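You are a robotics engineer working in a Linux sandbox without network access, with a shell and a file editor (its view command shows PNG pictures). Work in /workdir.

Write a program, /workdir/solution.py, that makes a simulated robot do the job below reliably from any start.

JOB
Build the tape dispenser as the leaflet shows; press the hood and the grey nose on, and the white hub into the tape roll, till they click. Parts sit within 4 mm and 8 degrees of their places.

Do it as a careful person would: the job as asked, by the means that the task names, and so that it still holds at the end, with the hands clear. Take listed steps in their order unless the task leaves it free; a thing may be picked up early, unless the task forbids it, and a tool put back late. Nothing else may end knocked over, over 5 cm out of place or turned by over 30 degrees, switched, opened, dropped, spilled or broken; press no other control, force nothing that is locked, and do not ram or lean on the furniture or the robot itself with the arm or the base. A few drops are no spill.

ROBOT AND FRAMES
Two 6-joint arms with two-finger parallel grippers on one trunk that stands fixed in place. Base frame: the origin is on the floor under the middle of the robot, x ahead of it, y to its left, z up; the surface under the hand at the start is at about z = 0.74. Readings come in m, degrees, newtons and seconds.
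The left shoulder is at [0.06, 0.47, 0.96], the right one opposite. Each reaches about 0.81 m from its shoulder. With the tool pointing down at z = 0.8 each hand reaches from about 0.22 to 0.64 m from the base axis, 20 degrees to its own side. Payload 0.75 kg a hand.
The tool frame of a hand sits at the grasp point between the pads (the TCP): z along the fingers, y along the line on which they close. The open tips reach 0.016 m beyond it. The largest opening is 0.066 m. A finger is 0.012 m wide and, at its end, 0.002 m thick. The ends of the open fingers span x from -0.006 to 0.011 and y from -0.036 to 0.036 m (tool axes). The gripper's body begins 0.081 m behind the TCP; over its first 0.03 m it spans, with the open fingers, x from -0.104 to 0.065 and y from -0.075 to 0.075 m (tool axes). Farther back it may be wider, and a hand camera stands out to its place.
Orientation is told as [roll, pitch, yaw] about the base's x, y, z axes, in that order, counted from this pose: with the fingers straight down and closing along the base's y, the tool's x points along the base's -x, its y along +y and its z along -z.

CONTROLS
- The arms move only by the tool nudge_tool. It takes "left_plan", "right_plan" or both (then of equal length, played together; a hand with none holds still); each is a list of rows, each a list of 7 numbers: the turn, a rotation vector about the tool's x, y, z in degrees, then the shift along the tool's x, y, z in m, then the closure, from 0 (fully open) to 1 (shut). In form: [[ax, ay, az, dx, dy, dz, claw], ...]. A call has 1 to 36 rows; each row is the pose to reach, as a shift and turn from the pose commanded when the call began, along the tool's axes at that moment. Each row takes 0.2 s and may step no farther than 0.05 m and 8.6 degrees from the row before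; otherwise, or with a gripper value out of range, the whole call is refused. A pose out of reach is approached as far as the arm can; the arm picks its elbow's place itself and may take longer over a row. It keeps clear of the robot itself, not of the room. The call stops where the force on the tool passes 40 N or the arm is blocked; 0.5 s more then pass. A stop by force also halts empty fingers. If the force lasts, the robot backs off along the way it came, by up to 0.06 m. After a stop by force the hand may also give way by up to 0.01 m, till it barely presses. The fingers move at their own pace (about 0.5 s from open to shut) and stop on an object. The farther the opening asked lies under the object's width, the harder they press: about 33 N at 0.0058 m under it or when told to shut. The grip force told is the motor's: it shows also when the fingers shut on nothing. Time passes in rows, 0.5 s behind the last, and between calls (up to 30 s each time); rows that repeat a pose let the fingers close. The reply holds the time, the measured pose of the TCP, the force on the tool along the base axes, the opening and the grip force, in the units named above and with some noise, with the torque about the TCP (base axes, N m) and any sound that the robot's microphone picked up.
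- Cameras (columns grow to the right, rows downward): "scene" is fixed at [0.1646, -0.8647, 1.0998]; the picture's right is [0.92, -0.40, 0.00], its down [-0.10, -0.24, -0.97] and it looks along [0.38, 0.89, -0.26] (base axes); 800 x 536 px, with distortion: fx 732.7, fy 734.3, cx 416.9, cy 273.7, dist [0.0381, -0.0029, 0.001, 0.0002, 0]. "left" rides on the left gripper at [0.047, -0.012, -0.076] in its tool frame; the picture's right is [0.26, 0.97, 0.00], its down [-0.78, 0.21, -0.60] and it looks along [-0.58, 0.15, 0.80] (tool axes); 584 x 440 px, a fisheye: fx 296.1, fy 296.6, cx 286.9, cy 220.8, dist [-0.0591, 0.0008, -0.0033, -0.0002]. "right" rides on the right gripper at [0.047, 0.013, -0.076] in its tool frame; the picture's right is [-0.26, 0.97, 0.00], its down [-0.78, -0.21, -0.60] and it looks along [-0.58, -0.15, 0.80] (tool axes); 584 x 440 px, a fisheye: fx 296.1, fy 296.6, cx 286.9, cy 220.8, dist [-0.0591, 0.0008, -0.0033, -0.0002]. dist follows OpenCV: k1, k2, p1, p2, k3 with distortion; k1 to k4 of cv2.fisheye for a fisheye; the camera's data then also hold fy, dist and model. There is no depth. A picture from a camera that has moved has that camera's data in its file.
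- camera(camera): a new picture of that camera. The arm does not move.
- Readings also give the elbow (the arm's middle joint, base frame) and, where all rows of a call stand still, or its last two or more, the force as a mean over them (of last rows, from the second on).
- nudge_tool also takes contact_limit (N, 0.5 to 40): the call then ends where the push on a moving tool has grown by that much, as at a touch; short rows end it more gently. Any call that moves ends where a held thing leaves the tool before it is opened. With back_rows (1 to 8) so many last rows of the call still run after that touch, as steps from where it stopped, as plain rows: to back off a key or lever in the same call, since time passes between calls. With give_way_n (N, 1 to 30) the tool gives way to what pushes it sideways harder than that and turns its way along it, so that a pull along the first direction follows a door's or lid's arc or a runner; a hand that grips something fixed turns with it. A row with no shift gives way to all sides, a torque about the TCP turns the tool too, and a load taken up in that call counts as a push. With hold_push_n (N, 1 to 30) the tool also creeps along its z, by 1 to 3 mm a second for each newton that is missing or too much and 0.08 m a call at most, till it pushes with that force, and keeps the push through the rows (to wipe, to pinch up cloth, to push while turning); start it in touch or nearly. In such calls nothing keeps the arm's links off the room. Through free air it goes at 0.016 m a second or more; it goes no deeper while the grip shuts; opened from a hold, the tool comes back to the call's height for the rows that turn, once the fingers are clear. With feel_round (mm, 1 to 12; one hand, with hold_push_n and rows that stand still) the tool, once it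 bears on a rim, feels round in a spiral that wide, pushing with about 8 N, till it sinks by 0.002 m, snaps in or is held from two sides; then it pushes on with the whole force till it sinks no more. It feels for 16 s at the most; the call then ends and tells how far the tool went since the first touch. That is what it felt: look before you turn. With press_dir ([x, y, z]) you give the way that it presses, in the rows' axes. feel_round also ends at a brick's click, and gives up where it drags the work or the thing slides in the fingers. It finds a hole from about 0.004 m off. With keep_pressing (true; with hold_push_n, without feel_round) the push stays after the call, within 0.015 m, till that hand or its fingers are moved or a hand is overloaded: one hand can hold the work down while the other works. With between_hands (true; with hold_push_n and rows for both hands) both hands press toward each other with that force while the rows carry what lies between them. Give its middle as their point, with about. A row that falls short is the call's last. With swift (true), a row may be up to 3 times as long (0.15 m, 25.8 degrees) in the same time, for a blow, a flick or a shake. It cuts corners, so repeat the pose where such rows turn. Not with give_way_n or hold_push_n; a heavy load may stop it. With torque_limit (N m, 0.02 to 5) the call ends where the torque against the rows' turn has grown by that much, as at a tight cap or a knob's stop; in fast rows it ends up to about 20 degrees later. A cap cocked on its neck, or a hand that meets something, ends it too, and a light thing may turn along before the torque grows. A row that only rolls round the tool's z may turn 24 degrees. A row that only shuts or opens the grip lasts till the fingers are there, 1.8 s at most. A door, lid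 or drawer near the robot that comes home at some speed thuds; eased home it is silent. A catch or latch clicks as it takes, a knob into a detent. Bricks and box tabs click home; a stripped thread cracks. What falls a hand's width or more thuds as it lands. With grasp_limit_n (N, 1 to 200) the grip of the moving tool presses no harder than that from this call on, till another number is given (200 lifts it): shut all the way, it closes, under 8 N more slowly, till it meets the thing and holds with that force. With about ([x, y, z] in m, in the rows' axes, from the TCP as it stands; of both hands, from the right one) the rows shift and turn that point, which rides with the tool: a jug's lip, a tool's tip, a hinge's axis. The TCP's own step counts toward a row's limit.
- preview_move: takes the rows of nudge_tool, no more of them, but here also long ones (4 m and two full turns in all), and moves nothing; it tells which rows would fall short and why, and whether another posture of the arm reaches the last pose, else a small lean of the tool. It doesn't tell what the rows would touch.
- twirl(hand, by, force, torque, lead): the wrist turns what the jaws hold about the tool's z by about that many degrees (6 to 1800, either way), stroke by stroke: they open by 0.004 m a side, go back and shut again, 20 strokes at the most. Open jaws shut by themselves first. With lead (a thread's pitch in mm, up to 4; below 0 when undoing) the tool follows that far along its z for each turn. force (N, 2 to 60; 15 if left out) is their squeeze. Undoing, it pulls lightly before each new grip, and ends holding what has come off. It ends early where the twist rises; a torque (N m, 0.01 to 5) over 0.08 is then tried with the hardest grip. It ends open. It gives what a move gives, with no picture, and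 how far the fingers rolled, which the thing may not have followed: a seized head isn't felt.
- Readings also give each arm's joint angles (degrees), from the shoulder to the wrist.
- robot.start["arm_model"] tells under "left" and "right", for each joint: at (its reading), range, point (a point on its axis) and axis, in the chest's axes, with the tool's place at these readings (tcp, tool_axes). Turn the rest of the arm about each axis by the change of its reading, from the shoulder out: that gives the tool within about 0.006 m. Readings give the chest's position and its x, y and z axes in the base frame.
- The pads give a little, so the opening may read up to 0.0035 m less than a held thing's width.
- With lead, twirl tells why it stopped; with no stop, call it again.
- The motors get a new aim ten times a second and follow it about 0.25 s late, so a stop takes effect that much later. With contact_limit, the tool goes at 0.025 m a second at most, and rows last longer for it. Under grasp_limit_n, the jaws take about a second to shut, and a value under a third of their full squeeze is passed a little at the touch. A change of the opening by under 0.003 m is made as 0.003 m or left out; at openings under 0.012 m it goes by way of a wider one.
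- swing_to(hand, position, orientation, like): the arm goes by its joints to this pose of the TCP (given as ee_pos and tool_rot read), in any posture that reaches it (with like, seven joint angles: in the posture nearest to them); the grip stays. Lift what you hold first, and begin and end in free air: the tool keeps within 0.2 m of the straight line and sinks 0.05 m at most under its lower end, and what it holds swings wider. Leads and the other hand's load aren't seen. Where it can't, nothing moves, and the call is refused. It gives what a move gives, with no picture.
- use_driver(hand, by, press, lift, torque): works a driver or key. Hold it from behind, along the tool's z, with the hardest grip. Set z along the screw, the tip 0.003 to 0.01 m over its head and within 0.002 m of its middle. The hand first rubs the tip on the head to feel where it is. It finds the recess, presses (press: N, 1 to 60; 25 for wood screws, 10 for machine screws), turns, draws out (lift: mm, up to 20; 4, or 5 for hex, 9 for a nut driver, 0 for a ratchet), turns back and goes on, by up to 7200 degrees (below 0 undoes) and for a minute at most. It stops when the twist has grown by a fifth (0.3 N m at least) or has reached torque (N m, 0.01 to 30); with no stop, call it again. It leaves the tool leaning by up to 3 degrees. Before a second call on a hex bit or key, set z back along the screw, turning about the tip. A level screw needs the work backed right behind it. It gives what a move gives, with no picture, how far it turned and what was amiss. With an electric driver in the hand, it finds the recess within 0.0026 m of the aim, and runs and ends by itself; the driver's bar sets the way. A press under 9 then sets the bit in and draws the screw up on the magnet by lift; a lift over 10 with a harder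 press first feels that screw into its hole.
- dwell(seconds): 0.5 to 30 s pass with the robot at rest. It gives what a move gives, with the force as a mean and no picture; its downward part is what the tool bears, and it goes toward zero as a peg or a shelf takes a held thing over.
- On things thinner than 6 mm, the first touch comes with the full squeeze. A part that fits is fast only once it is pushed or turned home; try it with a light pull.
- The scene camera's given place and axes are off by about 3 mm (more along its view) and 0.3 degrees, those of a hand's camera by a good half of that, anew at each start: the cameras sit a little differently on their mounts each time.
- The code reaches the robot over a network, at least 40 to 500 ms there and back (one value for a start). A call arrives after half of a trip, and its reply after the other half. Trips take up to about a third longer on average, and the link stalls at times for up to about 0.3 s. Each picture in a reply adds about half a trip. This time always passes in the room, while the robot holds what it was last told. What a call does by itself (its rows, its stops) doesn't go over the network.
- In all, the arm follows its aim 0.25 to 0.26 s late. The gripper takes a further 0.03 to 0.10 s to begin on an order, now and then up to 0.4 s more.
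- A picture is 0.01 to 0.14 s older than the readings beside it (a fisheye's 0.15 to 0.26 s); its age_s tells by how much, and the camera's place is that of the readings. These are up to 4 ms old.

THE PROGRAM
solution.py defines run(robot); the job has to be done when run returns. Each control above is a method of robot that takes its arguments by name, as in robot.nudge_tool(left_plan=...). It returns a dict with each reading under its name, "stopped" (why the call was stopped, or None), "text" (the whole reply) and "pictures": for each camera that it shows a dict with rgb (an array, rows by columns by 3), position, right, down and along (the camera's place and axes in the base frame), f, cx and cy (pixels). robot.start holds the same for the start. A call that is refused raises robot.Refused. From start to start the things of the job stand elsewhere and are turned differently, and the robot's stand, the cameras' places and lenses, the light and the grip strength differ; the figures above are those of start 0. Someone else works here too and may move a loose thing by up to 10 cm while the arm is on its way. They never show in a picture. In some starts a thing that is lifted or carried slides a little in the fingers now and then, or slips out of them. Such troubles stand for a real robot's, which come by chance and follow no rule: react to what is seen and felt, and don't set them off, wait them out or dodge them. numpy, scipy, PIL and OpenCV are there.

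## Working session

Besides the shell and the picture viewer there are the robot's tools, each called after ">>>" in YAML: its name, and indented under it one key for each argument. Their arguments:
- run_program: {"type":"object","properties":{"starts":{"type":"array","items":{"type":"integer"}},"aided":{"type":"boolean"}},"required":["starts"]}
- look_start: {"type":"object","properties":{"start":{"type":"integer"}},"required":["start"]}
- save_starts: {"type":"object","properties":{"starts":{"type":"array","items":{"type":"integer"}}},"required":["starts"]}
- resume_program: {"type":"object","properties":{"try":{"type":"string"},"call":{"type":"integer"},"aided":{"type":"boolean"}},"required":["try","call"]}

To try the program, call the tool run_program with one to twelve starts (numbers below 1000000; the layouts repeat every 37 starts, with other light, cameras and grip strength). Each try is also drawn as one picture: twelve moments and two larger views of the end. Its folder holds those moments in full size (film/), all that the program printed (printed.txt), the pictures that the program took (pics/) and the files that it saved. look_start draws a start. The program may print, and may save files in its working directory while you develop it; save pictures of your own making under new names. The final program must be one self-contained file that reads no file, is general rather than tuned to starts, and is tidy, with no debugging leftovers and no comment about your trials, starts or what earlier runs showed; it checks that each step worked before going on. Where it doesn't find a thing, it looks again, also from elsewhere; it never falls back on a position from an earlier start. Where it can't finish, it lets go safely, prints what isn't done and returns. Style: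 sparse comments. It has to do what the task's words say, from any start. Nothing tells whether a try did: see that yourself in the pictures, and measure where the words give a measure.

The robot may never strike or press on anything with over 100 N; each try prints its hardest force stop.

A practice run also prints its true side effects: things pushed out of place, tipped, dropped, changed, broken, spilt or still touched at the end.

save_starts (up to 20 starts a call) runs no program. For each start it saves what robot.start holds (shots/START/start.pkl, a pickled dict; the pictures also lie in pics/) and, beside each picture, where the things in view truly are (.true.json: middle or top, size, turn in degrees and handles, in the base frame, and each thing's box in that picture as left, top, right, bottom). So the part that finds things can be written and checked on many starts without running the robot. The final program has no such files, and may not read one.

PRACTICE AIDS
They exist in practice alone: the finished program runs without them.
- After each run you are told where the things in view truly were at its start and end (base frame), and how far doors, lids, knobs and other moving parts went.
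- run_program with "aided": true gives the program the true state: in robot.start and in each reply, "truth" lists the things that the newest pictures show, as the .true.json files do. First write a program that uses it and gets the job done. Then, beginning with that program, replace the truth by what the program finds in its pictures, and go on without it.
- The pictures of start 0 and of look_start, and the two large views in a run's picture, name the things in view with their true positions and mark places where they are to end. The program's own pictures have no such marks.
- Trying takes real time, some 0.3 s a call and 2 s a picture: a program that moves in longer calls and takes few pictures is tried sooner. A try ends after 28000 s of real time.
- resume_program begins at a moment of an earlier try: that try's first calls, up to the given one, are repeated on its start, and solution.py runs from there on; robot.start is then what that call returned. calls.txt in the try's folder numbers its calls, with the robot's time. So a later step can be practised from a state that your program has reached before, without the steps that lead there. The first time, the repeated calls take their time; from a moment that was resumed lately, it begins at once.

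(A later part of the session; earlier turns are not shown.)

```bash
cd /workdir; cat > tmp/lib0.py <<'E'
import json,pickle,numpy as np
def things(i):
    T={}
    for c in ['scene','left','right']:
        for t in json.load(open(f'/workdir/shots/{i}/pics/000_{c}.true.json'))['things']:
            T[(t['name'],tuple(t['centre']))]=t
    return [T[k] for k in sorted(T)]
E
cd tmp; python3 -c "
from lib0 import *
for i in range(40):
    T=things(i)
    b=[t for t in T if t['name']=='dispenser work board'][0]
    s=f\"{i:2d} B{b['centre'][:2]} {b['yaw']}\"
    for t in T:
        if t['name'] in('iron weight','weight hood','grey tape nose'):
            s+=f\" | {t['name'].split()[-1][:4]} {t['centre'][0]:.3f} {t['centre'][1]:.3f} {t['centre'][2]:.3f} y{t['yaw']:.0f} t{t['tilt']}\"
        if 'leaflet' in t['name']: s+=f\" | L{t['centre'][:2]} {t['yaw']}\"
    print(s)
print(set(t['name'] for i in range(40) for t in things(i)))
"
cd ..; python3 -c "
import cv2,numpy as np
im=cv2.imread('shots/0/pics/000_scene.png')[130:440,490:800]
a=cv2.resize(im,None,fx=3.2,fy=3.2,interpolation=cv2.INTER_CUBIC)
cv2.imwrite('tmp/a.png',a)
"
```

```text
 0 B[0.51, -0.07] -90.0 | nose 0.378 -0.308 0.757 y-19 t90 | weig 0.644 -0.369 0.767 y-148 t0 | weig 0.644 -0.014 0.767 y92 t0 | hood 0.530 -0.366 0.770 y180 t0
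 1 B[0.46, 0.08] -90.0 | nose 0.506 -0.276 0.748 y10 t90 | weig 0.576 0.018 0.767 y-178 t0 | weig 0.618 -0.136 0.763 y75 t16 | hood 0.429 -0.184 0.770 y60 t0
 2 B[0.51, -0.07] -90.0 | nose 0.374 -0.131 0.757 y0 t90 | weig 0.607 -0.406 0.758 y102 t0 | weig 0.621 -0.210 0.767 y-35 t0 | hood 0.499 -0.311 0.770 y168 t0
 3 B[0.46, 0.03] -90.0 | nose 0.297 0.087 0.748 y-130 t90 | weig 0.623 -0.176 0.758 y-158 t0 | weig 0.633 -0.265 0.752 y-31 t90 | L[0.779, 0.117] -92.0 | hood 0.366 -0.180 0.770 y120 t0
 4 B[0.41, 0.08] -90.0 | nose 0.446 -0.277 0.748 y119 t90 | weig 0.530 0.199 0.767 y50 t0 | weig 0.536 -0.015 0.767 y29 t0 | L[0.734, 0.133] -92.0 | hood 0.370 -0.102 0.770 y-107 t0
 5 B[0.46, -0.02] -90.0 | nose 0.308 -0.253 0.753 y-179 t115 | weig 0.572 -0.043 0.767 y151 t0 | weig 0.615 -0.209 0.758 y-179 t0 | hood 0.459 -0.205 0.770 y96 t0
 6 B[0.46, 0.03] -90.0 | nose 0.479 -0.177 0.757 y25 t90 | weig 0.621 -0.067 0.763 y66 t16 | weig 0.625 -0.135 0.758 y14 t0 | hood 0.310 -0.189 0.768 y146 t11
 7 B[0.46, 0.03] -90.0 | nose 0.382 0.017 0.757 y128 t90 | weig 0.548 -0.270 0.767 y-21 t0 | weig 0.592 -0.036 0.767 y47 t0 | hood 0.361 -0.183 0.770 y95 t0
 8 B[0.46, -0.02] -90.0 | nose 0.358 -0.258 0.757 y35 t90 | weig 0.598 -0.057 0.767 y66 t0 | weig 0.619 -0.162 0.763 y-105 t14 | hood 0.303 -0.116 0.767 y-43 t10
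 9 B[0.51, -0.02] -90.0 | nose 0.401 -0.177 0.757 y-33 t90 | weig 0.631 -0.228 0.767 y-31 t0 | weig 0.644 -0.296 0.767 y-19 t0 | hood 0.500 -0.262 0.770 y99 t0
10 B[0.41, -0.02] -90.0 | nose 0.463 -0.396 0.748 y-75 t90 | weig 0.503 -0.158 0.767 y136 t0 | weig 0.545 -0.088 0.767 y64 t0 | L[0.72, -0.088] -88.0 | hood 0.322 -0.161 0.770 y4 t0
11 B[0.46, 0.03] -90.0 | nose 0.290 0.064 0.748 y-8 t90 | weig 0.519 -0.320 0.752 y150 t90 | weig 0.597 -0.055 0.767 y18 t0 | L[0.751, 0.078] -96.0 | hood 0.373 -0.263 0.770 y77 t0
12 B[0.41, 0.03] -90.0 | nose 0.270 0.048 0.757 y-157 t90 | weig 0.531 -0.236 0.767 y141 t0 | weig 0.582 -0.065 0.752 y16 t90 | L[0.736, -0.024] -78.0 | hood 0.388 -0.143 0.770 y-153 t0
13 B[0.46, -0.02] -90.0 | nose 0.471 0.112 0.757 y-66 t90 | weig 0.586 0.015 0.767 y33 t0 | weig 0.613 -0.185 0.764 y-138 t19 | hood 0.295 -0.111 0.766 y47 t8
14 B[0.41, 0.08] -90.0 | nose 0.302 0.062 0.757 y-99 t90 | weig 0.510 -0.051 0.767 y-19 t0 | weig 0.565 0.041 0.763 y124 t16 | L[0.722, 0.063] -94.0 | hood 0.421 -0.259 0.767 y-133 t9
15 B[0.46, 0.03] -90.0 | nose 0.287 0.015 0.748 y-14 t90 | weig 0.555 -0.266 0.767 y-168 t0 | weig 0.610 0.071 0.764 y75 t21 | L[0.777, -0.008] -90.0 | hood 0.344 -0.285 0.770 y-121 t0
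16 B[0.51, 0.03] -90.0 | nose 0.401 0.003 0.757 y92 t90 | weig 0.664 -0.035 0.763 y128 t17 | weig 0.683 0.122 0.752 y-22 t90 | hood 0.398 -0.237 0.770 y99 t0
17 B[0.41, 0.03] -90.0 | nose 0.269 -0.239 0.757 y-170 t90 | weig 0.478 -0.103 0.767 y52 t0 | weig 0.538 0.003 0.767 y76 t0 | hood 0.388 -0.129 0.770 y46 t0
18 B[0.51, 0.03] -90.0 | nose 0.348 -0.186 0.748 y22 t90 | weig 0.632 -0.063 0.767 y-80 t0 | weig 0.676 -0.142 0.752 y1 t90 | hood 0.427 -0.190 0.770 y103 t0
19 B[0.46, -0.02] -90.0 | nose 0.391 -0.353 0.753 y-83 t116 | weig 0.619 -0.172 0.763 y124 t14 | weig 0.622 -0.287 0.762 y-111 t15 | hood 0.325 -0.282 0.770 y-61 t0
20 B[0.51, -0.07] -90.0 | nose 0.403 -0.181 0.757 y94 t90 | weig 0.637 -0.128 0.767 y102 t0 | weig 0.638 -0.305 0.767 y-78 t0 | hood 0.497 -0.250 0.770 y36 t0
21 B[0.46, 0.03] -90.0 | nose 0.472 -0.193 0.757 y-55 t90 | weig 0.578 0.052 0.767 y-121 t0 | weig 0.613 -0.174 0.764 y137 t18 | hood 0.355 -0.212 0.770 y16 t0
22 B[0.46, 0.03] -90.0 | nose 0.498 -0.109 0.757 y-31 t90 | weig 0.581 -0.238 0.767 y17 t0 | weig 0.638 -0.195 0.752 y-43 t90 | hood 0.338 -0.254 0.770 y-45 t0
23 B[0.51, 0.08] -90.0 | nose 0.438 -0.038 0.757 y60 t90 | weig 0.632 0.182 0.767 y42 t0 | weig 0.649 -0.043 0.767 y172 t0 | hood 0.349 -0.126 0.767 y137 t9
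24 B[0.51, -0.02] -90.0 | nose 0.489 -0.129 0.757 y-102 t90 | weig 0.640 0.065 0.767 y146 t0 | weig 0.644 -0.107 0.767 y149 t0 | hood 0.393 -0.306 0.770 y83 t0
25 B[0.46, -0.02] -90.0 | nose 0.365 -0.352 0.753 y-96 t90 | weig 0.530 -0.270 0.769 y-90 t0 | weig 0.615 -0.229 0.763 y91 t18 | hood 0.457 -0.334 0.770 y164 t0
26 B[0.51, -0.02] -90.0 | nose 0.341 0.158 0.748 y-174 t90 | weig 0.645 0.068 0.767 y98 t0 | weig 0.671 -0.136 0.762 y-99 t15 | hood 0.517 -0.216 0.770 y-72 t0
27 B[0.46, 0.03] -90.0 | nose 0.287 0.045 0.748 y37 t90 | weig 0.525 -0.276 0.767 y110 t0 | weig 0.581 -0.101 0.767 y32 t0 | L[0.754, -0.051] -95.0 | hood 0.349 -0.276 0.770 y-157 t0
28 B[0.41, -0.07] -90.0 | nose 0.299 -0.270 0.757 y-118 t90 | weig 0.521 -0.091 0.767 y68 t0 | weig 0.585 0.036 0.752 y17 t90 | L[0.74, -0.079] -95.0 | hood 0.316 -0.328 0.770 y178 t0
29 B[0.51, 0.03] -90.0 | nose 0.570 -0.354 0.748 y115 t90 | weig 0.634 -0.083 0.767 y158 t0 | weig 0.683 -0.151 0.752 y29 t90 | hood 0.374 -0.234 0.770 y-66 t0
30 B[0.41, -0.02] -90.0 | nose 0.390 -0.052 0.757 y78 t90 | weig 0.481 -0.354 0.764 y-157 t17 | weig 0.544 0.113 0.767 y-24 t0 | L[0.684, 0.015] -89.0 | hood 0.375 -0.300 0.770 y165 t0
31 B[0.41, 0.03] -90.0 | nose 0.412 -0.146 0.757 y-27 t90 | weig 0.537 -0.025 0.767 y80 t0 | weig 0.588 -0.169 0.752 y13 t90 | L[0.733, 0.098] -107.0 | hood 0.410 -0.218 0.770 y77 t0
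32 B[0.46, 0.08] -90.0 | nose 0.389 -0.181 0.757 y-86 t90 | weig 0.595 0.042 0.767 y-57 t0 | weig 0.633 -0.089 0.752 y10 t90 | hood 0.307 -0.097 0.768 y13 t11
33 B[0.46, -0.02] -90.0 | nose 0.331 -0.253 0.757 y176 t90 | weig 0.548 -0.332 0.767 y-41 t0 | weig 0.618 -0.310 0.758 y18 t0 | L[0.771, 0.11] -86.0 | hood 0.461 -0.314 0.770 y144 t0
34 B[0.46, -0.07] -90.0 | nose 0.286 -0.247 0.748 y-36 t90 | weig 0.549 -0.375 0.767 y-110 t0 | weig 0.621 -0.151 0.762 y-77 t15 | hood 0.446 -0.242 0.770 y33 t0
35 B[0.46, -0.02] -90.0 | nose 0.288 -0.216 0.748 y179 t90 | weig 0.589 -0.272 0.767 y-50 t0 | weig 0.631 -0.191 0.752 y41 t90 | hood 0.348 -0.343 0.768 y-29 t14
36 B[0.51, -0.02] -90.0 | nose 0.568 -0.309 0.757 y6 t90 | weig 0.637 0.073 0.767 y-161 t0 | weig 0.658 -0.244 0.765 y-120 t23 | hood 0.423 -0.354 0.767 y94 t12
37 B[0.51, -0.07] -90.0 | nose 0.378 -0.308 0.757 y-19 t90 | weig 0.644 -0.369 0.767 y-148 t0 | weig 0.644 -0.014 0.767 y92 t0 | hood 0.530 -0.366 0.770 y180 t0
38 B[0.46, 0.08] -90.0 | nose 0.506 -0.276 0.748 y10 t90 | weig 0.576 0.018 0.767 y-178 t0 | weig 0.618 -0.136 0.763 y75 t16 | L[0.78, 0.14] -76.0 | hood 0.429 -0.184 0.770 y60 t0
39 B[0.51, -0.07] -90.0 | nose 0.374 -0.131 0.757 y0 t90 | weig 0.607 -0.406 0.758 y102 t0 | weig 0.621 -0.210 0.767 y-35 t0 | hood 0.499 -0.311 0.770 y168 t0
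{'guide roller', 'tape dispenser leaflet', 'weight hood', 'dispenser work board', 'bright steel tab', 'new tape roll', 'tape hub', 'grey tape nose', 'dispenser base', 'side plate', 'iron weight'}
```

View /workdir/tmp/a.png

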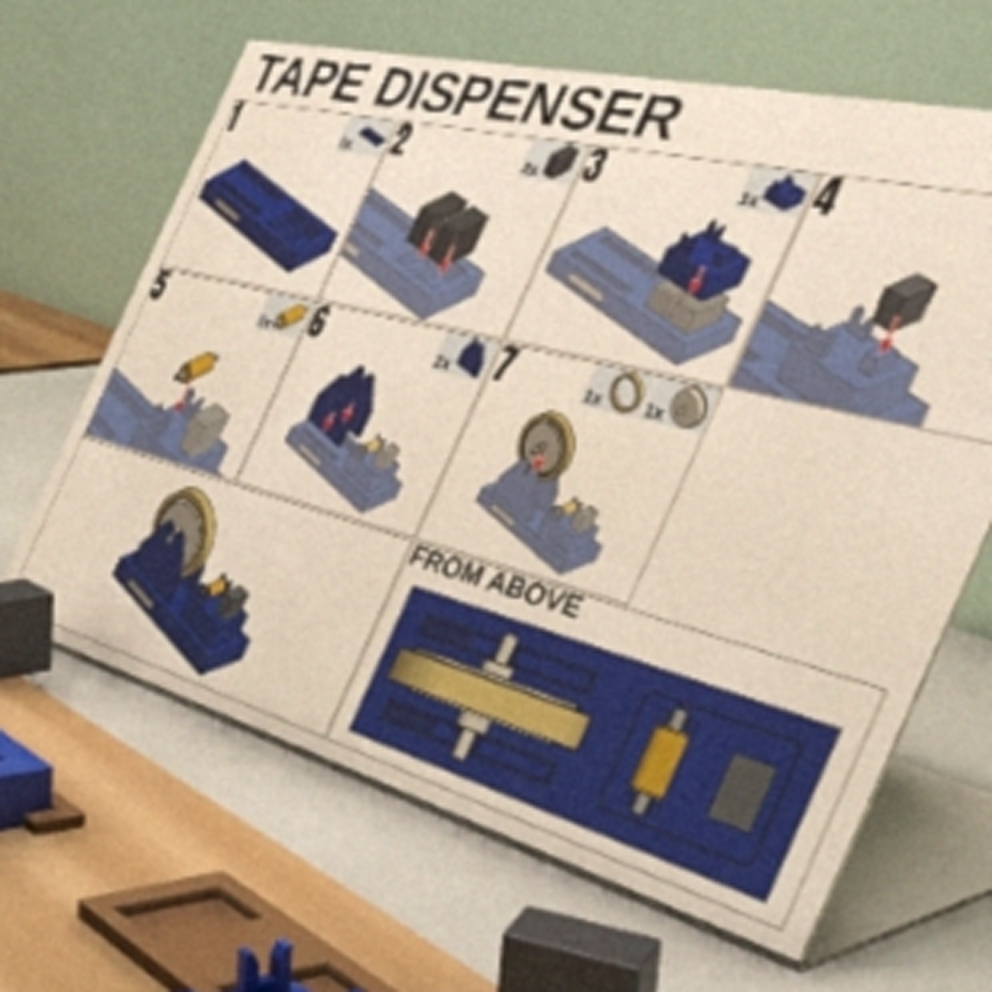

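View /workdir/runs/003_start7/pics/000_scene.png

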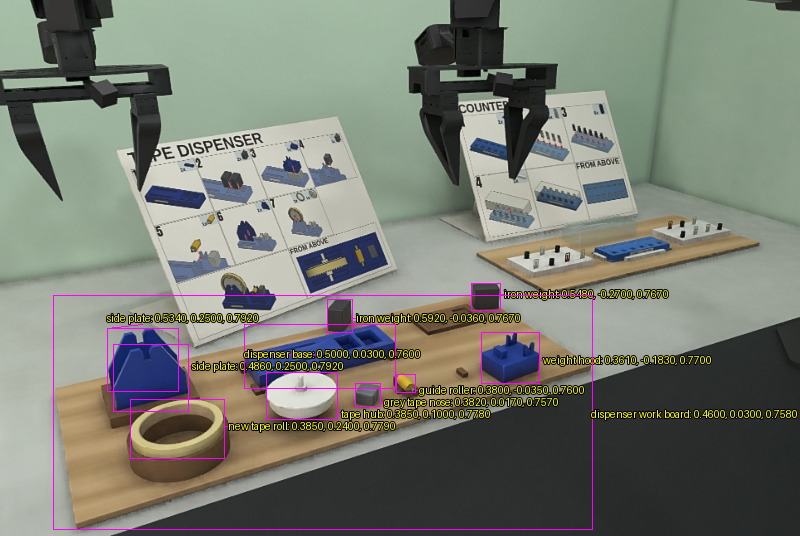

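```bash
cd /workdir
cat > solution.py <<'E'
import numpy as np, pickle
from scipy.spatial.transform import Rotation as Rot
R0=np.diag([-1.,1,-1])
def run(robot):
    log=[]
    def sw(h,p,o):
        try:
            r=robot.swing_to(hand=h,position=list(p),orientation=list(o))
            print('swing',h,p,o,'->',r[h+'_ee_pos'],r[h+'_tool_rot'],r['time'],r['stopped'])
            return r
        except robot.Refused as e:
            print('refused',h,p,o,e)
    def cam(c):
        r=robot.camera(camera=c); log.append(r); return r
    print([k for k in robot.start])
    r=robot.nudge_tool(left_plan=[[0,0,0,0,0.03*i,0,0] for i in range(1,6)])
    print(r['text'],list(r['pictures']), list(r))
    r=robot.preview_move(right_plan=[[0,0,0,-0.3,0.2,0.1,0]]); print(r['text'],list(r))
    r=sw('left',(0.3,0.4,1.0),(0,0,0)); print(r['text'])
    # start 4: board (0.41,0.08), base (0.45,0.08)
    for p,o in [((0.42,0.03,0.90),(0,15,0)),((0.44,0.03,0.83),(0,10,0)),((0.45,0.02,0.83),(0,10,70)),((0.42,0.10,0.84),(0,-15,45)),
                ((0.37,-0.10,0.83),(0,15,0)),((0.37,-0.10,0.83),(0,15,80)),((0.37,-0.10,0.83),(0,-15,-60)),((0.37,-0.10,0.82),(0,-25,30)),
                ((0.33,0.014,0.80),(0,10,0)),((0.33,0.014,0.80),(0,-10,80)),
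                ((0.446,-0.277,0.79),(0,0,30)),((0.446,-0.277,0.79),(0,0,120)),((0.446,-0.277,0.79),(0,0,-60)),
                ((0.55,0.0,0.93),(0,-50,20))]:
        if sw('right',p,o): r=cam('right')
        if p[0]==0.55: cam('scene')
    print(r['text'])
    sw('right',(0.3,-0.3,1.0),(0,0,0))
    for p,o in [((0.335,0.15,0.85),(0,10,0)),((0.30,0.15,0.85),(0,-25,0)),((0.335,0.29,0.85),(0,15,0)),((0.31,0.29,0.84),(0,-20,0)),
                ((0.42,0.3,0.88),(0,-15,0)),((0.46,0.32,0.88),(0,0,-70)),((0.45,0.13,0.85),(0,10,-70)),((0.45,0.13,0.84),(0,10,0)),
                ((0.55,0.16,0.93),(0,-45,0)),((0.58,0.08,0.88),(0,-35,-10)),((0.6,0.25,0.95),(0,-40,0))]:
        if sw('left',p,o): cam('left')
    pickle.dump(log,open('log.pkl','wb'))
E
```

```text
(no output)
```

>>> run_program:
  starts: [4]
  aided: true

```text
start 4: the program ran to its end; ended at 47 s after 51 calls; force stops 0; side effects: none; picture: runs/004_start4/film.png
truly, at the start (base frame, m): side plate middle [0.436, 0.3, 0.792], turned -90.0 degrees; iron weight middle [0.53, 0.199, 0.767], turned 50.0 degrees; side plate middle [0.484, 0.3, 0.792], turned -90.0 degrees; iron weight middle [0.536, -0.015, 0.767], turned 29.0 degrees; guide roller middle [0.33, 0.014, 0.76], turned -90.0 degrees; tape hub middle [0.335, 0.15, 0.778], turned -90.0 degrees; weight hood middle [0.37, -0.102, 0.77], turned -107.0 degrees; grey tape nose middle [0.446, -0.277, 0.748], turned 119.0 degrees; new tape roll middle [0.335, 0.29, 0.779], turned -90.0 degrees; dispenser base middle [0.45, 0.08, 0.76], turned -90.0 degrees; dispenser work board middle [0.41, 0.08, 0.758], turned -90.0 degrees; tape dispenser leaflet middle [0.734, 0.133, 0.873], turned -92.0 degrees
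truly, at the end (base frame, m): side plate middle [0.436, 0.3, 0.792], turned -90.0 degrees; iron weight middle [0.53, 0.199, 0.767], turned 49.0 degrees; side plate middle [0.484, 0.3, 0.792], turned -90.0 degrees; iron weight middle [0.536, -0.015, 0.767], turned 29.0 degrees; guide roller middle [0.33, 0.014, 0.76], turned -90.0 degrees; tape hub middle [0.335, 0.15, 0.778], turned -90.0 degrees; weight hood middle [0.368, -0.281, 0.765], turned 116.0 degrees; grey tape nose middle [0.446, -0.284, 0.748], turned 118.0 degrees; new tape roll middle [0.335, 0.29, 0.779], turned -90.0 degrees; tape dispenser leaflet middle [0.734, 0.133, 0.873], turned -92.0 degrees; dispenser base middle [0.45, 0.08, 0.76], turned -90.0 degrees; dispenser work board middle [0.41, 0.08, 0.758], turned -90.0 degrees; bright steel tab middle [0.575, -0.381, 0.764], turned -90.0 degrees; black plastic sleeve middle [0.575, -0.417, 0.761], turned -90.0 degrees; bright steel tab middle [0.575, -0.489, 0.764], turned -90.0 degrees; black plastic sleeve middle [0.625, -0.399, 0.761], turned -90.0 degrees
 0.03, 0.9) (0, 15, 0) it found no way there; nothing moved
refused right (0.44, 0.03, 0.83) (0, 10, 0) it found no way there; nothing moved
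refused right (0.45, 0.02, 0.83) (0, 10, 70) it found no way there; nothing moved
refused right (0.42, 0.1, 0.84) (0, -15, 45) it found no way there; nothing moved
swing right (0.37, -0.1, 0.83) (0, 15, 0) -> [0.3653, -0.1046, 0.8083] [-2.3, 16.8, -0.6] 5.2 None
swing right (0.37, -0.1, 0.83) (0, 15, 80) -> [0.3681, -0.1037, 0.8233] [0.5, 15.7, 79.4] 7.0 None
swing right (0.37, -0.1, 0.83) (0, -15, -60) -> [0.3667, -0.1059, 0.8097] [-2.7, -15.9, -59.1] 9.8 None
swing right (0.37, -0.1, 0.82) (0, -25, 30) -> [0.3658, -0.1043, 0.8012] [-0.8, -22.8, 30.1] 11.8 None
swing right (0.33, 0.014, 0.8) (0, 10, 0) -> [0.3294, 0.0092, 0.7913] [-0.9, 10.2, 0.0] 13.9 None
swing right (0.33, 0.014, 0.8) (0, -10, 80) -> [0.3262, 0.0058, 0.7744] [0.9, -7.1, 79.1] 15.9 None
swing right (0.446, -0.277, 0.79) (0, 0, 30) -> [0.4396, -0.2784, 0.7731] [0.4, 2.3, 30.5] 17.5 None
swing right (0.446, -0.277, 0.79) (0, 0, 120) -> [0.4393, -0.2798, 0.7742] [2.3, -0.1, 119.8] 19.6 None
swing right (0.446, -0.277, 0.79) (0, 0, -60) -> [0.4395, -0.2801, 0.7746] [-2.2, 0.2, -59.6] 22.9 None
swing right (0.55, 0.0, 0.93) (0, -50, 20) -> [0.5477, -0.0049, 0.9172] [-0.3, -48.2, 19.5] 24.6 None
taken
swing right (0.3, -0.3, 1.0) (0, 0, 0) -> [0.3024, -0.2978, 0.993] [-0.8, 0.7, 0.1] 26.8 None
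swing left (0.335, 0.15, 0.85) (0, 10, 0) -> [0.3321, 0.1554, 0.8465] [0.7, 10.5, -0.1] 28.6 None
swing left (0.3, 0.15, 0.85) (0, -25, 0) -> [0.299, 0.1552, 0.8361] [2.5, -23.8, -0.7] 30.4 None
swing left (0.335, 0.29, 0.85) (0, 15, 0) -> [0.3302, 0.2925, 0.8408] [1.2, 16.0, 0.3] 32.3 None
swing left (0.31, 0.29, 0.84) (0, -20, 0) -> [0.3086, 0.2934, 0.8319] [1.7, -18.7, 0.0] 34.0 None
swing left (0.42, 0.3, 0.88) (0, -15, 0) -> [0.4156, 0.3012, 0.8754] [0.3, -14.5, -0.4] 35.5 None
swing left (0.46, 0.32, 0.88) (0, 0, -70) -> [0.4566, 0.3206, 0.8751] [-0.4, 0.4, -69.8] 37.7 None
swing left (0.45, 0.13, 0.85) (0, 10, -70) -> [0.448, 0.133, 0.8433] [-0.6, 10.6, -70.2] 39.5 None
swing left (0.45, 0.13, 0.84) (0, 10, 0) -> [0.4476, 0.1309, 0.8343] [0.8, 10.6, -0.5] 41.2 None
swing left (0.55, 0.16, 0.93) (0, -45, 0) -> [0.5491, 0.1638, 0.9025] [2.4, -42.6, -1.1] 43.3 None
swing left (0.58, 0.08, 0.88) (0, -35, -10) -> [0.5785, 0.0838, 0.8706] [0.8, -34.3, -10.0] 44.9 None
swing left (0.6, 0.25, 0.95) (0, -40, 0) -> [0.5983, 0.2489, 0.923] [1.5, -37.4, -0.9] 46.3 None
```

```bash
cd /workdir; ls runs/004_start4 runs/004_start4/pics | head -90 | tr '\n' ' '; head -c 3500 runs/004_start4/printed.txt
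```

```text
runs/004_start4: calls.txt film film.png log.pkl pics printed.txt solution.py  runs/004_start4/pics: 000_left.json 000_left.png 000_right.json 000_right.png 000_scene.json 000_scene.png 010_right.json 010_right.png 012_right.json 012_right.png 014_right.json 014_right.png 017_right.json 017_right.png 019_right.json 019_right.png 021_right.json 021_right.png 024_right.json 024_right.png 026_right.json 026_right.png 029_right.json 029_right.png 031_right.json 031_right.png 032_scene.json 032_scene.png 035_left.json 035_left.png 038_left.json 038_left.png 040_left.json 040_left.png 042_left.json 042_left.png 045_left.json 045_left.png 047_left.json 047_left.png 049_left.json 049_left.png 052_left.json 052_left.png 054_left.json 054_left.png 056_left.json 056_left.png 059_left.json 059_left.png ['stopped', 'text', 'time', 'left_ee_pos', 'left_tool_rot', 'left_contact_force', 'left_ft_torque', 'left_finger_gap', 'left_finger_force', 'left_joint angles', 'left_elbow', 'right_ee_pos', 'right_tool_rot', 'right_contact_force', 'right_ft_torque', 'right_finger_gap', 'right_finger_force', 'right_joint angles', 'right_elbow', 'chest position', 'chest axes', 'truth', 'pictures', 'arm_model']
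time: 1.6
left_ee_pos: [0.3545, 0.4652, 1.0033]
left_tool_rot: [-0.3, 1.2, -0.2]
left_contact_force: [12.6, -0.6, 3.8]
left_ft_torque: [0.08, 0.36, -0.01]
left_finger_gap: 0.0659
left_finger_force: 0.1
left_joint angles: [0.7, -10.2, 0.0, 112.3, 0.3, 79.2, 0.4]
left_elbow: [0.066, 0.47, 1.2661]
right_ee_pos: [0.3537, 0.0167, 0.9576]
right_tool_rot: [-0.9, 0.5, 0.0]
right_contact_force: [-0.5, 0.1, -3.1]
right_ft_torque: [-0.04, 0.0, 0.02]
right_finger_gap: 0.0659
right_finger_force: 0.0
right_joint angles: [58.9, 57.1, 0.0, 16.5, 0.0, 107.4, 58.8]
right_elbow: [0.207, -0.2273, 1.073]
left joints allow a turn about the tool's z of: [170.0, -170.0]
chest position: [-0.0, 0.0001, 0.9599]
chest axes: [[1.0, 0.0, 0.0], [0.0, 1.0, 0.0], [0.0, 0.0, 1.0]] [] ['stopped', 'text', 'time', 'left_ee_pos', 'left_tool_rot', 'left_contact_force', 'left_ft_torque', 'left_finger_gap', 'left_finger_force', 'left_joint angles', 'left_elbow', 'right_ee_pos', 'right_tool_rot', 'right_contact_force', 'right_ft_torque', 'right_finger_gap', 'right_finger_force', 'right_joint angles', 'right_elbow', "left joints allow a turn about the tool's z of", 'chest position', 'chest axes', 'truth', 'pictures']
right hand would fall short: row 1 (row 1: the arm is stretched; short by 0.373 m and 0.0 degrees; no clear posture reaches the last pose from here) ['stopped', 'text', 'right hand would fall short', 'truth', 'pictures']
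swing left (0.3, 0.4, 1.0) (0, 0, 0) -> [0.3013, 0.4009, 0.994] [0.3, 1.4, 0.1] 2.8 None
time: 2.8
left_ee_pos: [0.3013, 0.4009, 0.994]
left_tool_rot: [0.3, 1.4, 0.1]
left_contact_force: [11.2, -2.7, 4.0]
left_ft_torque: [0.04, 0.45, 0.01]
left_finger_gap: 0.0659
left_finger_force: 0.1
left_joint angles: [15.9, -17.9, 0.0, 121.4, 0.1, 78.0, 16.0]
left_elbow: [0.0259, 0.4799, 1.264]
right_ee_pos: [0.3537, 0.0168, 0.9579]
right_tool_rot: [-0.8, 0.5, 0.0]
right_contact_force: [0.0, 0.4, -2.9]
right_ft_torque: [0.01, -0.04, 0.03]
right_finger_gap: 0.0659
right_finger_force: 0.0
right_joint angles: [58.9, 57.1, 0.0, 16.5, 0.0, 107.4, 58.8]
right_elbow: [0.207, -0.2273, 1.073]
chest position: [-0.0, 0.0001, 0.9599]
chest axes: [[1.0, 0.0, 0.0], [0.0, 1.0, 0.0], [0.0, 0.0, 1.0]]
refused right (0.42, 0.03, 0.9) (0, 15, 0) it found no way there; nothing moved
refused right (0.44, 0.03, 0.83) (0, 10, 0) it found no way there; nothing moved
refused right (0.45, 0.02, 0.83) (0, 10, 70) it found no way there; nothing moved
refused right (0.42, 0.1, 0.84) (0, -15, 45) it found no way there; nothing moved
swing right (0.37, -0.1, 0.83) (0, 15, 0) -> [0.3653, -0.1046, 0.8083] [-2.3, 16.8, -0.6] 5.2 None
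swing right (0.37, -0.1, 0.83) (0, 15, 80) -> [0.3681, -0.1037, 0.8233] [0.5, 15.7, 79.4] 7.0 None
swing right (0.37, -0.1, 0.83) (0, -15, -60) -> [0.3667, -0.1059, 0.8097] [-2.7, -15.9, -59.1] 9.8 None
swing right (0.37, -0.1, 0.82) (0, -25, 30) -> [0.3658, -0.1043, 0.8012] [-0.8, -22.8, 30.1] 11.8 None
swing right (0.33, 0.014, 0.8) (0, 10, 0) -> [0.3294, 0.0092, 0.7913] [-0.9, 10.2, 0.0] 13.9 None
swing right (0.33, 0.014, 0.8) (0, -10, 80) -> [0.3262, 0.0058, 0.7744] [0.9, 
```

View /workdir/runs/004_start4/film.png

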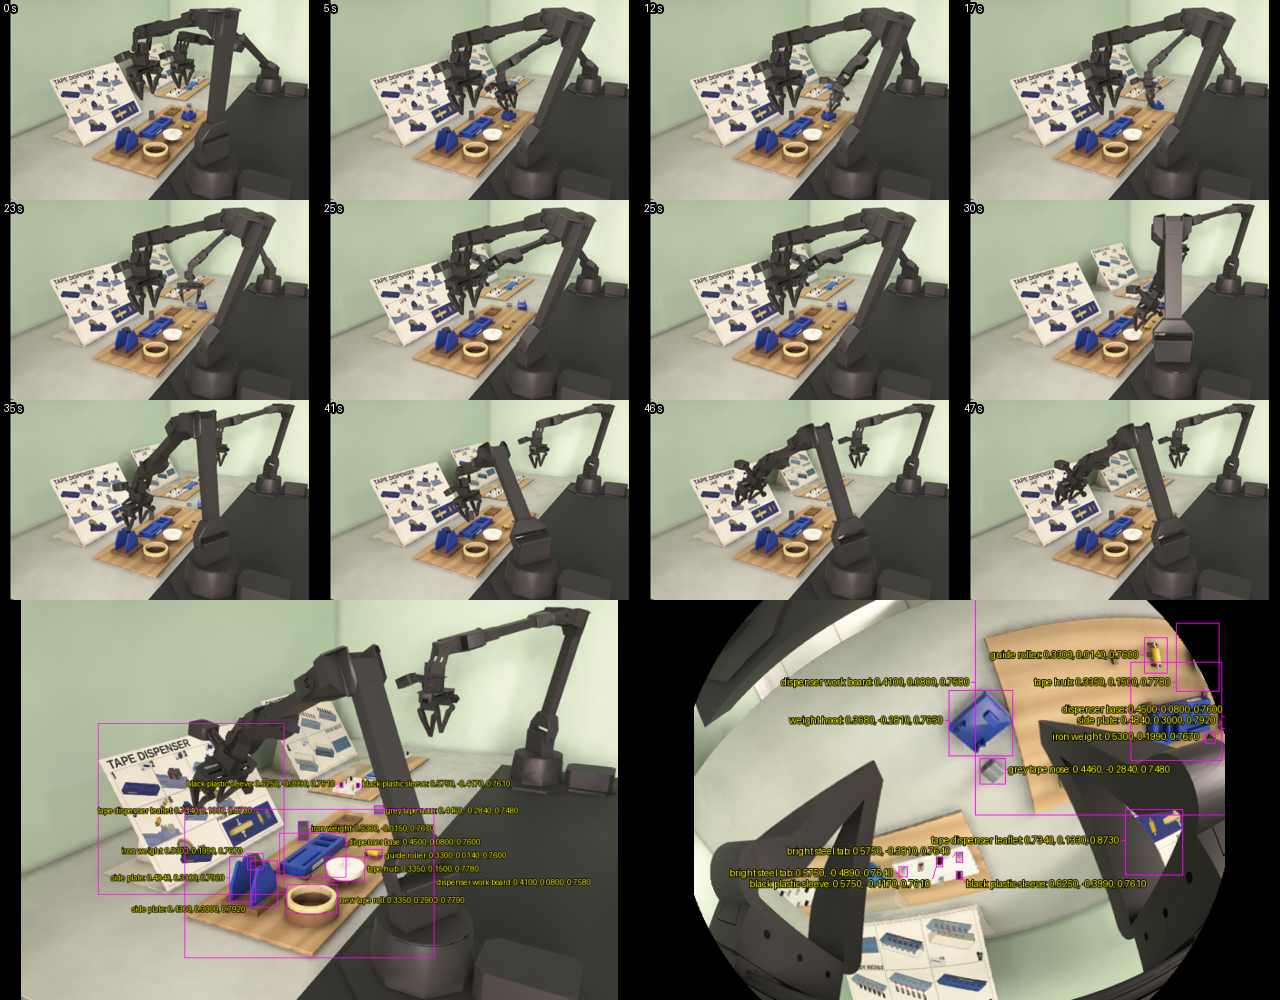

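```bash
cd /workdir; cat > tmp/mont.py <<'E'
import sys,cv2,numpy as np
def mont(files,out,cols=3,scale=1.0):
    ims=[]
    for f in files:
        im=cv2.imread(f) if isinstance(f,str) else f.copy()
        if scale!=1: im=cv2.resize(im,None,fx=scale,fy=scale,interpolation=cv2.INTER_CUBIC if scale>1 else cv2.INTER_AREA)
        if isinstance(f,str): cv2.putText(im,f.split('/')[-1][:-4],(3,14),0,0.5,(0,255,255),1)
        ims.append(im)
    h=max(i.shape[0] for i in ims); w=max(i.shape[1] for i in ims)
    rows=(len(ims)+cols-1)//cols
    M=np.zeros((rows*h,cols*w,3),np.uint8)
    for k,im in enumerate(ims): M[k//cols*h:k//cols*h+im.shape[0],k%cols*w:k%cols*w+im.shape[1]]=im
    cv2.imwrite(out,M)
if __name__=='__main__': mont(sys.argv[4:],sys.argv[1],int(sys.argv[2]),float(sys.argv[3]))
E
P=runs/004_start4/pics; python3 tmp/mont.py tmp/a.png 3 1 $P/0{10,12,14,17,19,21,24,26,29}_right.png;  python3 tmp/mont.py tmp/b.png 3 1 $P/0{35,38,40,42,45,47,49,52,54}_left.png
```

```text
(no output)
```

View /workdir/tmp/a.png

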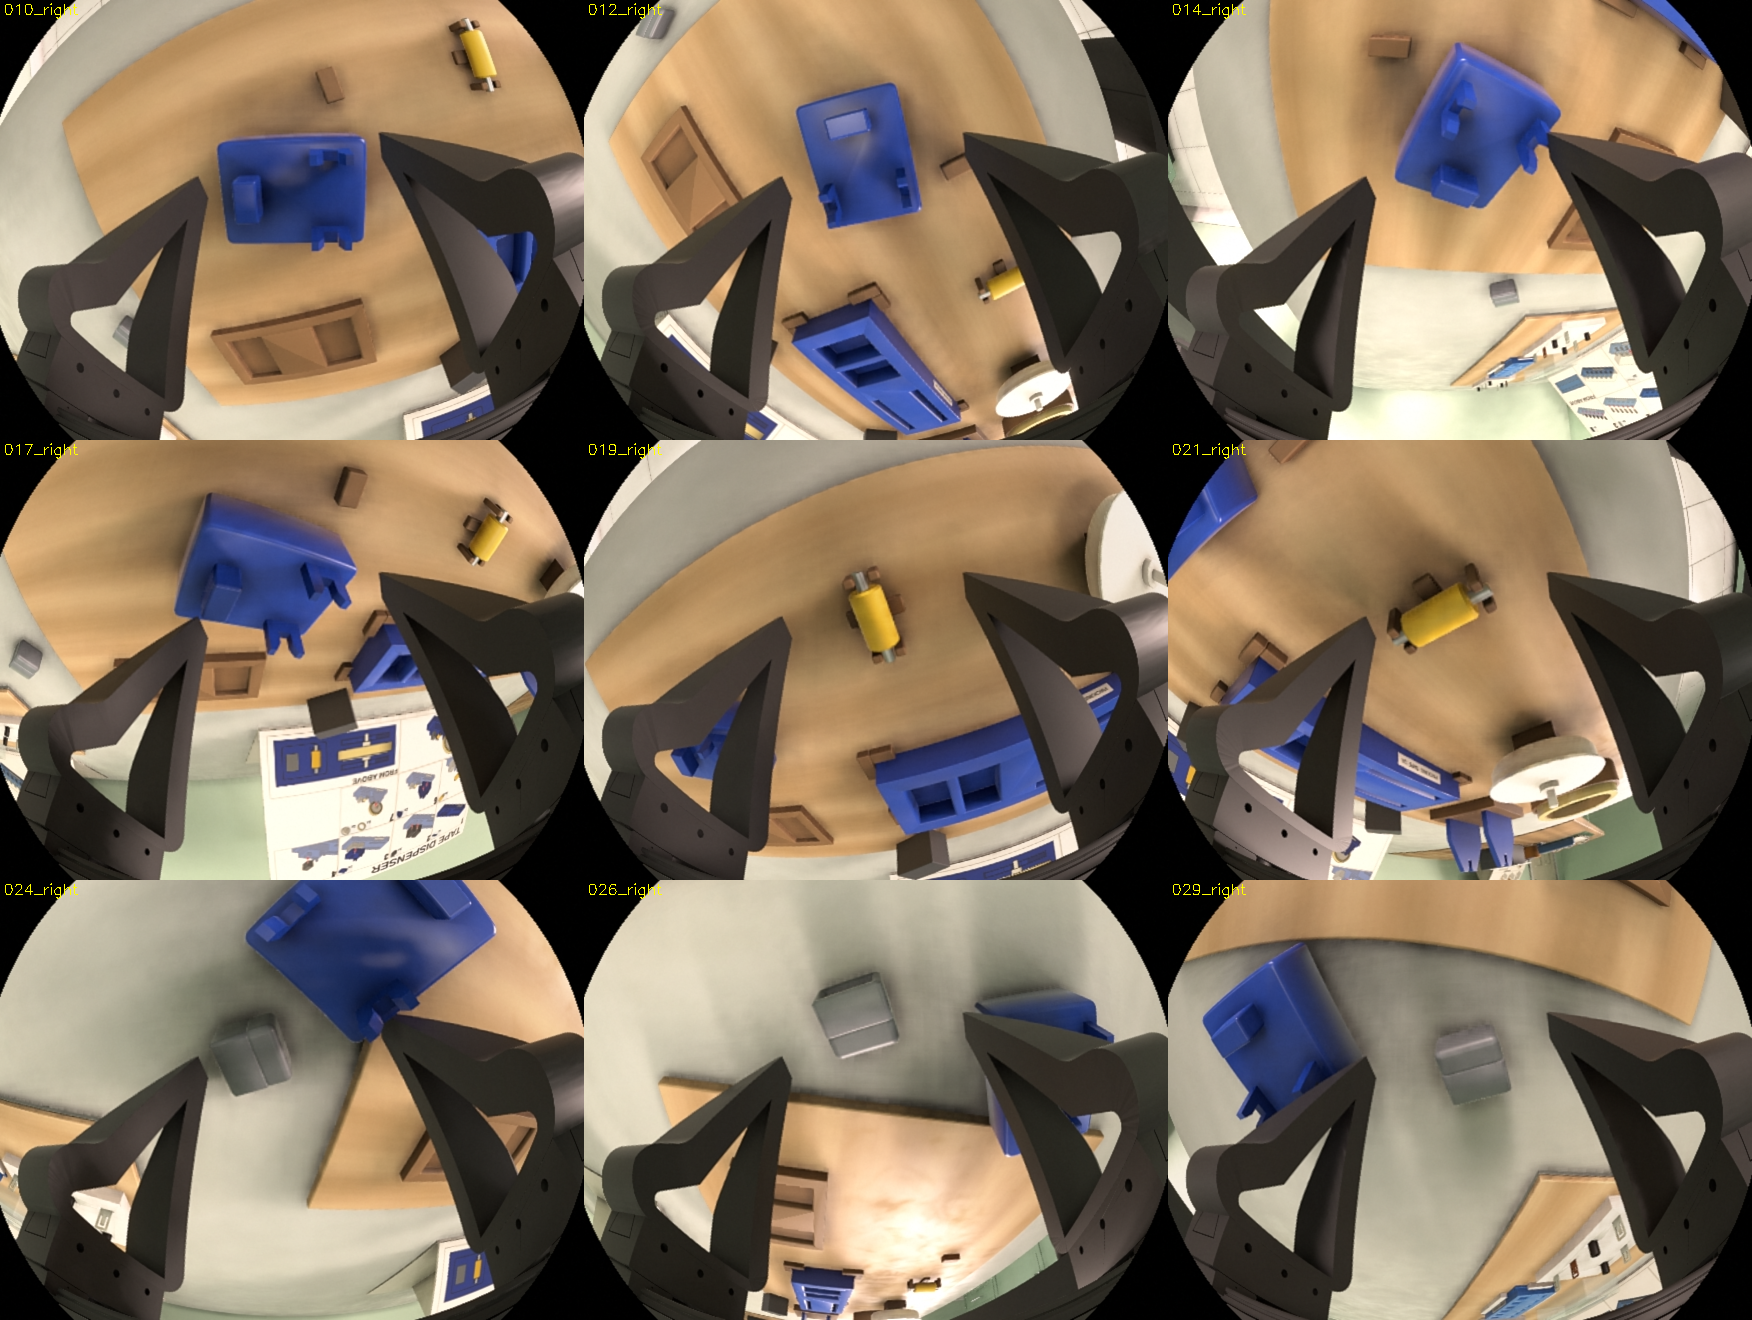

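View /workdir/tmp/b.png

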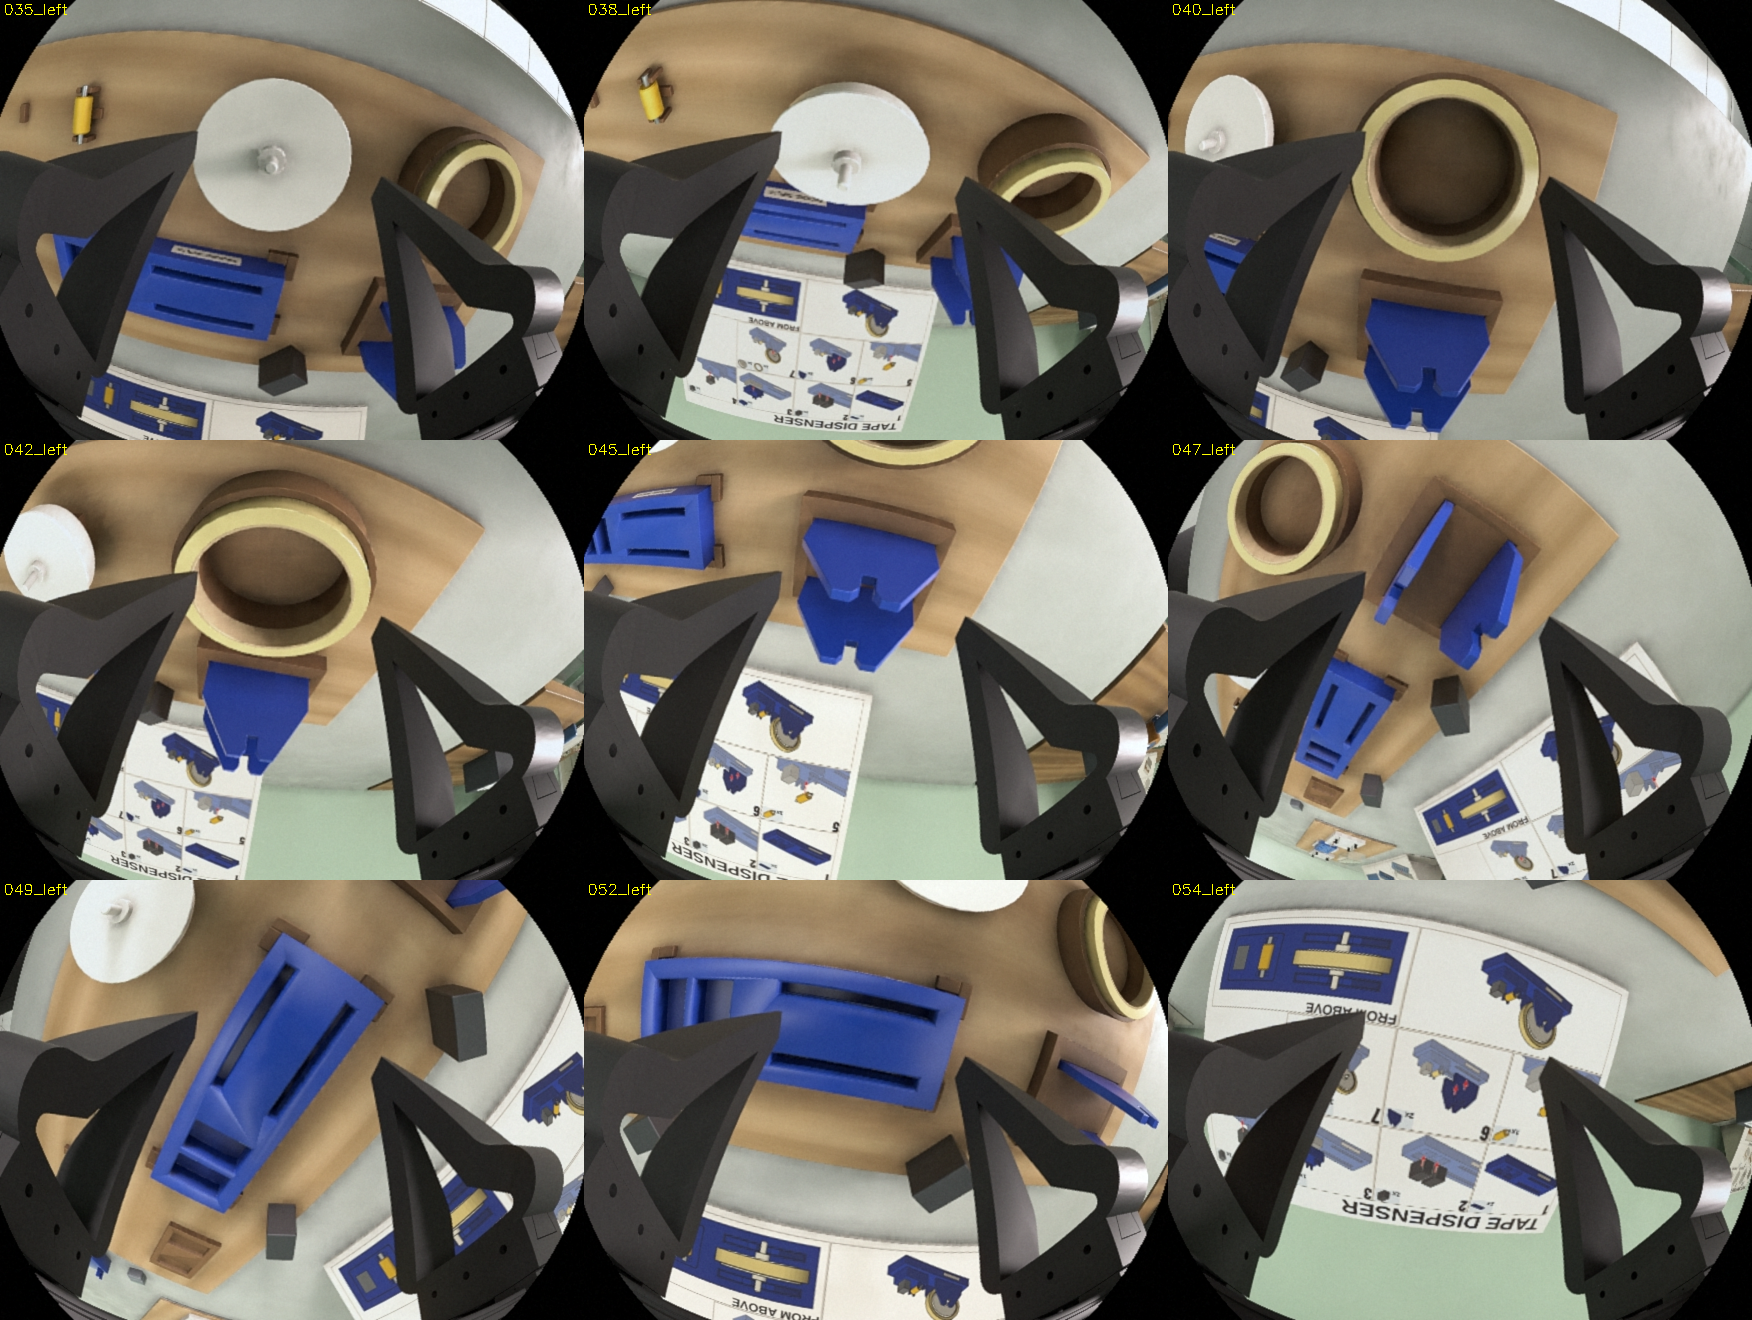

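```bash
cd /workdir; cat > tmp/rect.py <<'E'
import cv2,json,numpy as np,sys
def load(f):
    c=json.load(open(f[:-4]+'.json')); c['im']=cv2.imread(f); return c
def ray(c,u,v):
    K=np.array([[c['f'],0,c['cx']],[0,c['fy'],c['cy']],[0,0,1]])
    if c['model']=='fisheye': x=cv2.fisheye.undistortPoints(np.array([[[u,v]]],float),K,np.array(c['dist']))[0,0]
    else: x=cv2.undistortPoints(np.array([[[u,v]]],float),K,np.array(c['dist'],float))[0,0]
    d=np.array([x[0],x[1],1.]); return d/np.linalg.norm(d)
def proj(c,P):
    if c['model']=='fisheye':
        r=np.hypot(P[...,0],P[...,1])+1e-12; th=np.arctan2(r,P[...,2]); k=c['dist']; t2=th*th
        s=th*(1+t2*(k[0]+t2*(k[1]+t2*(k[2]+t2*k[3]))))/r
        return np.stack([c['f']*P[...,0]*s+c['cx'],c['fy']*P[...,1]*s+c['cy']],-1)
    x=P[...,0]/P[...,2];y=P[...,1]/P[...,2];k=c['dist'];r2=x*x+y*y;s=1+k[0]*r2+k[1]*r2*r2
    return np.stack([c['f']*(x*s+2*k[2]*x*y+k[3]*(r2+2*x*x))+c['cx'],c['fy']*(y*s+k[2]*(r2+2*y*y)+2*k[3]*x*y)+c['cy']],-1)
def zoom(f,u,v,fov,size=700,flip=True):
    c=load(f); z=ray(c,u,v); x=np.cross([0,1,0],z); x/=np.linalg.norm(x); y=np.cross(z,x)
    if flip: x,y=-x,-y
    t=np.tan(np.radians(fov/2)); g=np.linspace(-t,t,size); X,Y=np.meshgrid(g,g)
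    P=X[...,None]*x+Y[...,None]*y+z; m=proj(c,P).astype(np.float32)
    return cv2.remap(c['im'],m[...,0],m[...,1],cv2.INTER_CUBIC)
E
P=runs/004_start4/pics; python3 tmp/mont.py tmp/a.png 3 1 $P/031_right.png $P/056_left.png $P/059_left.png
```

```text
(no output)
```

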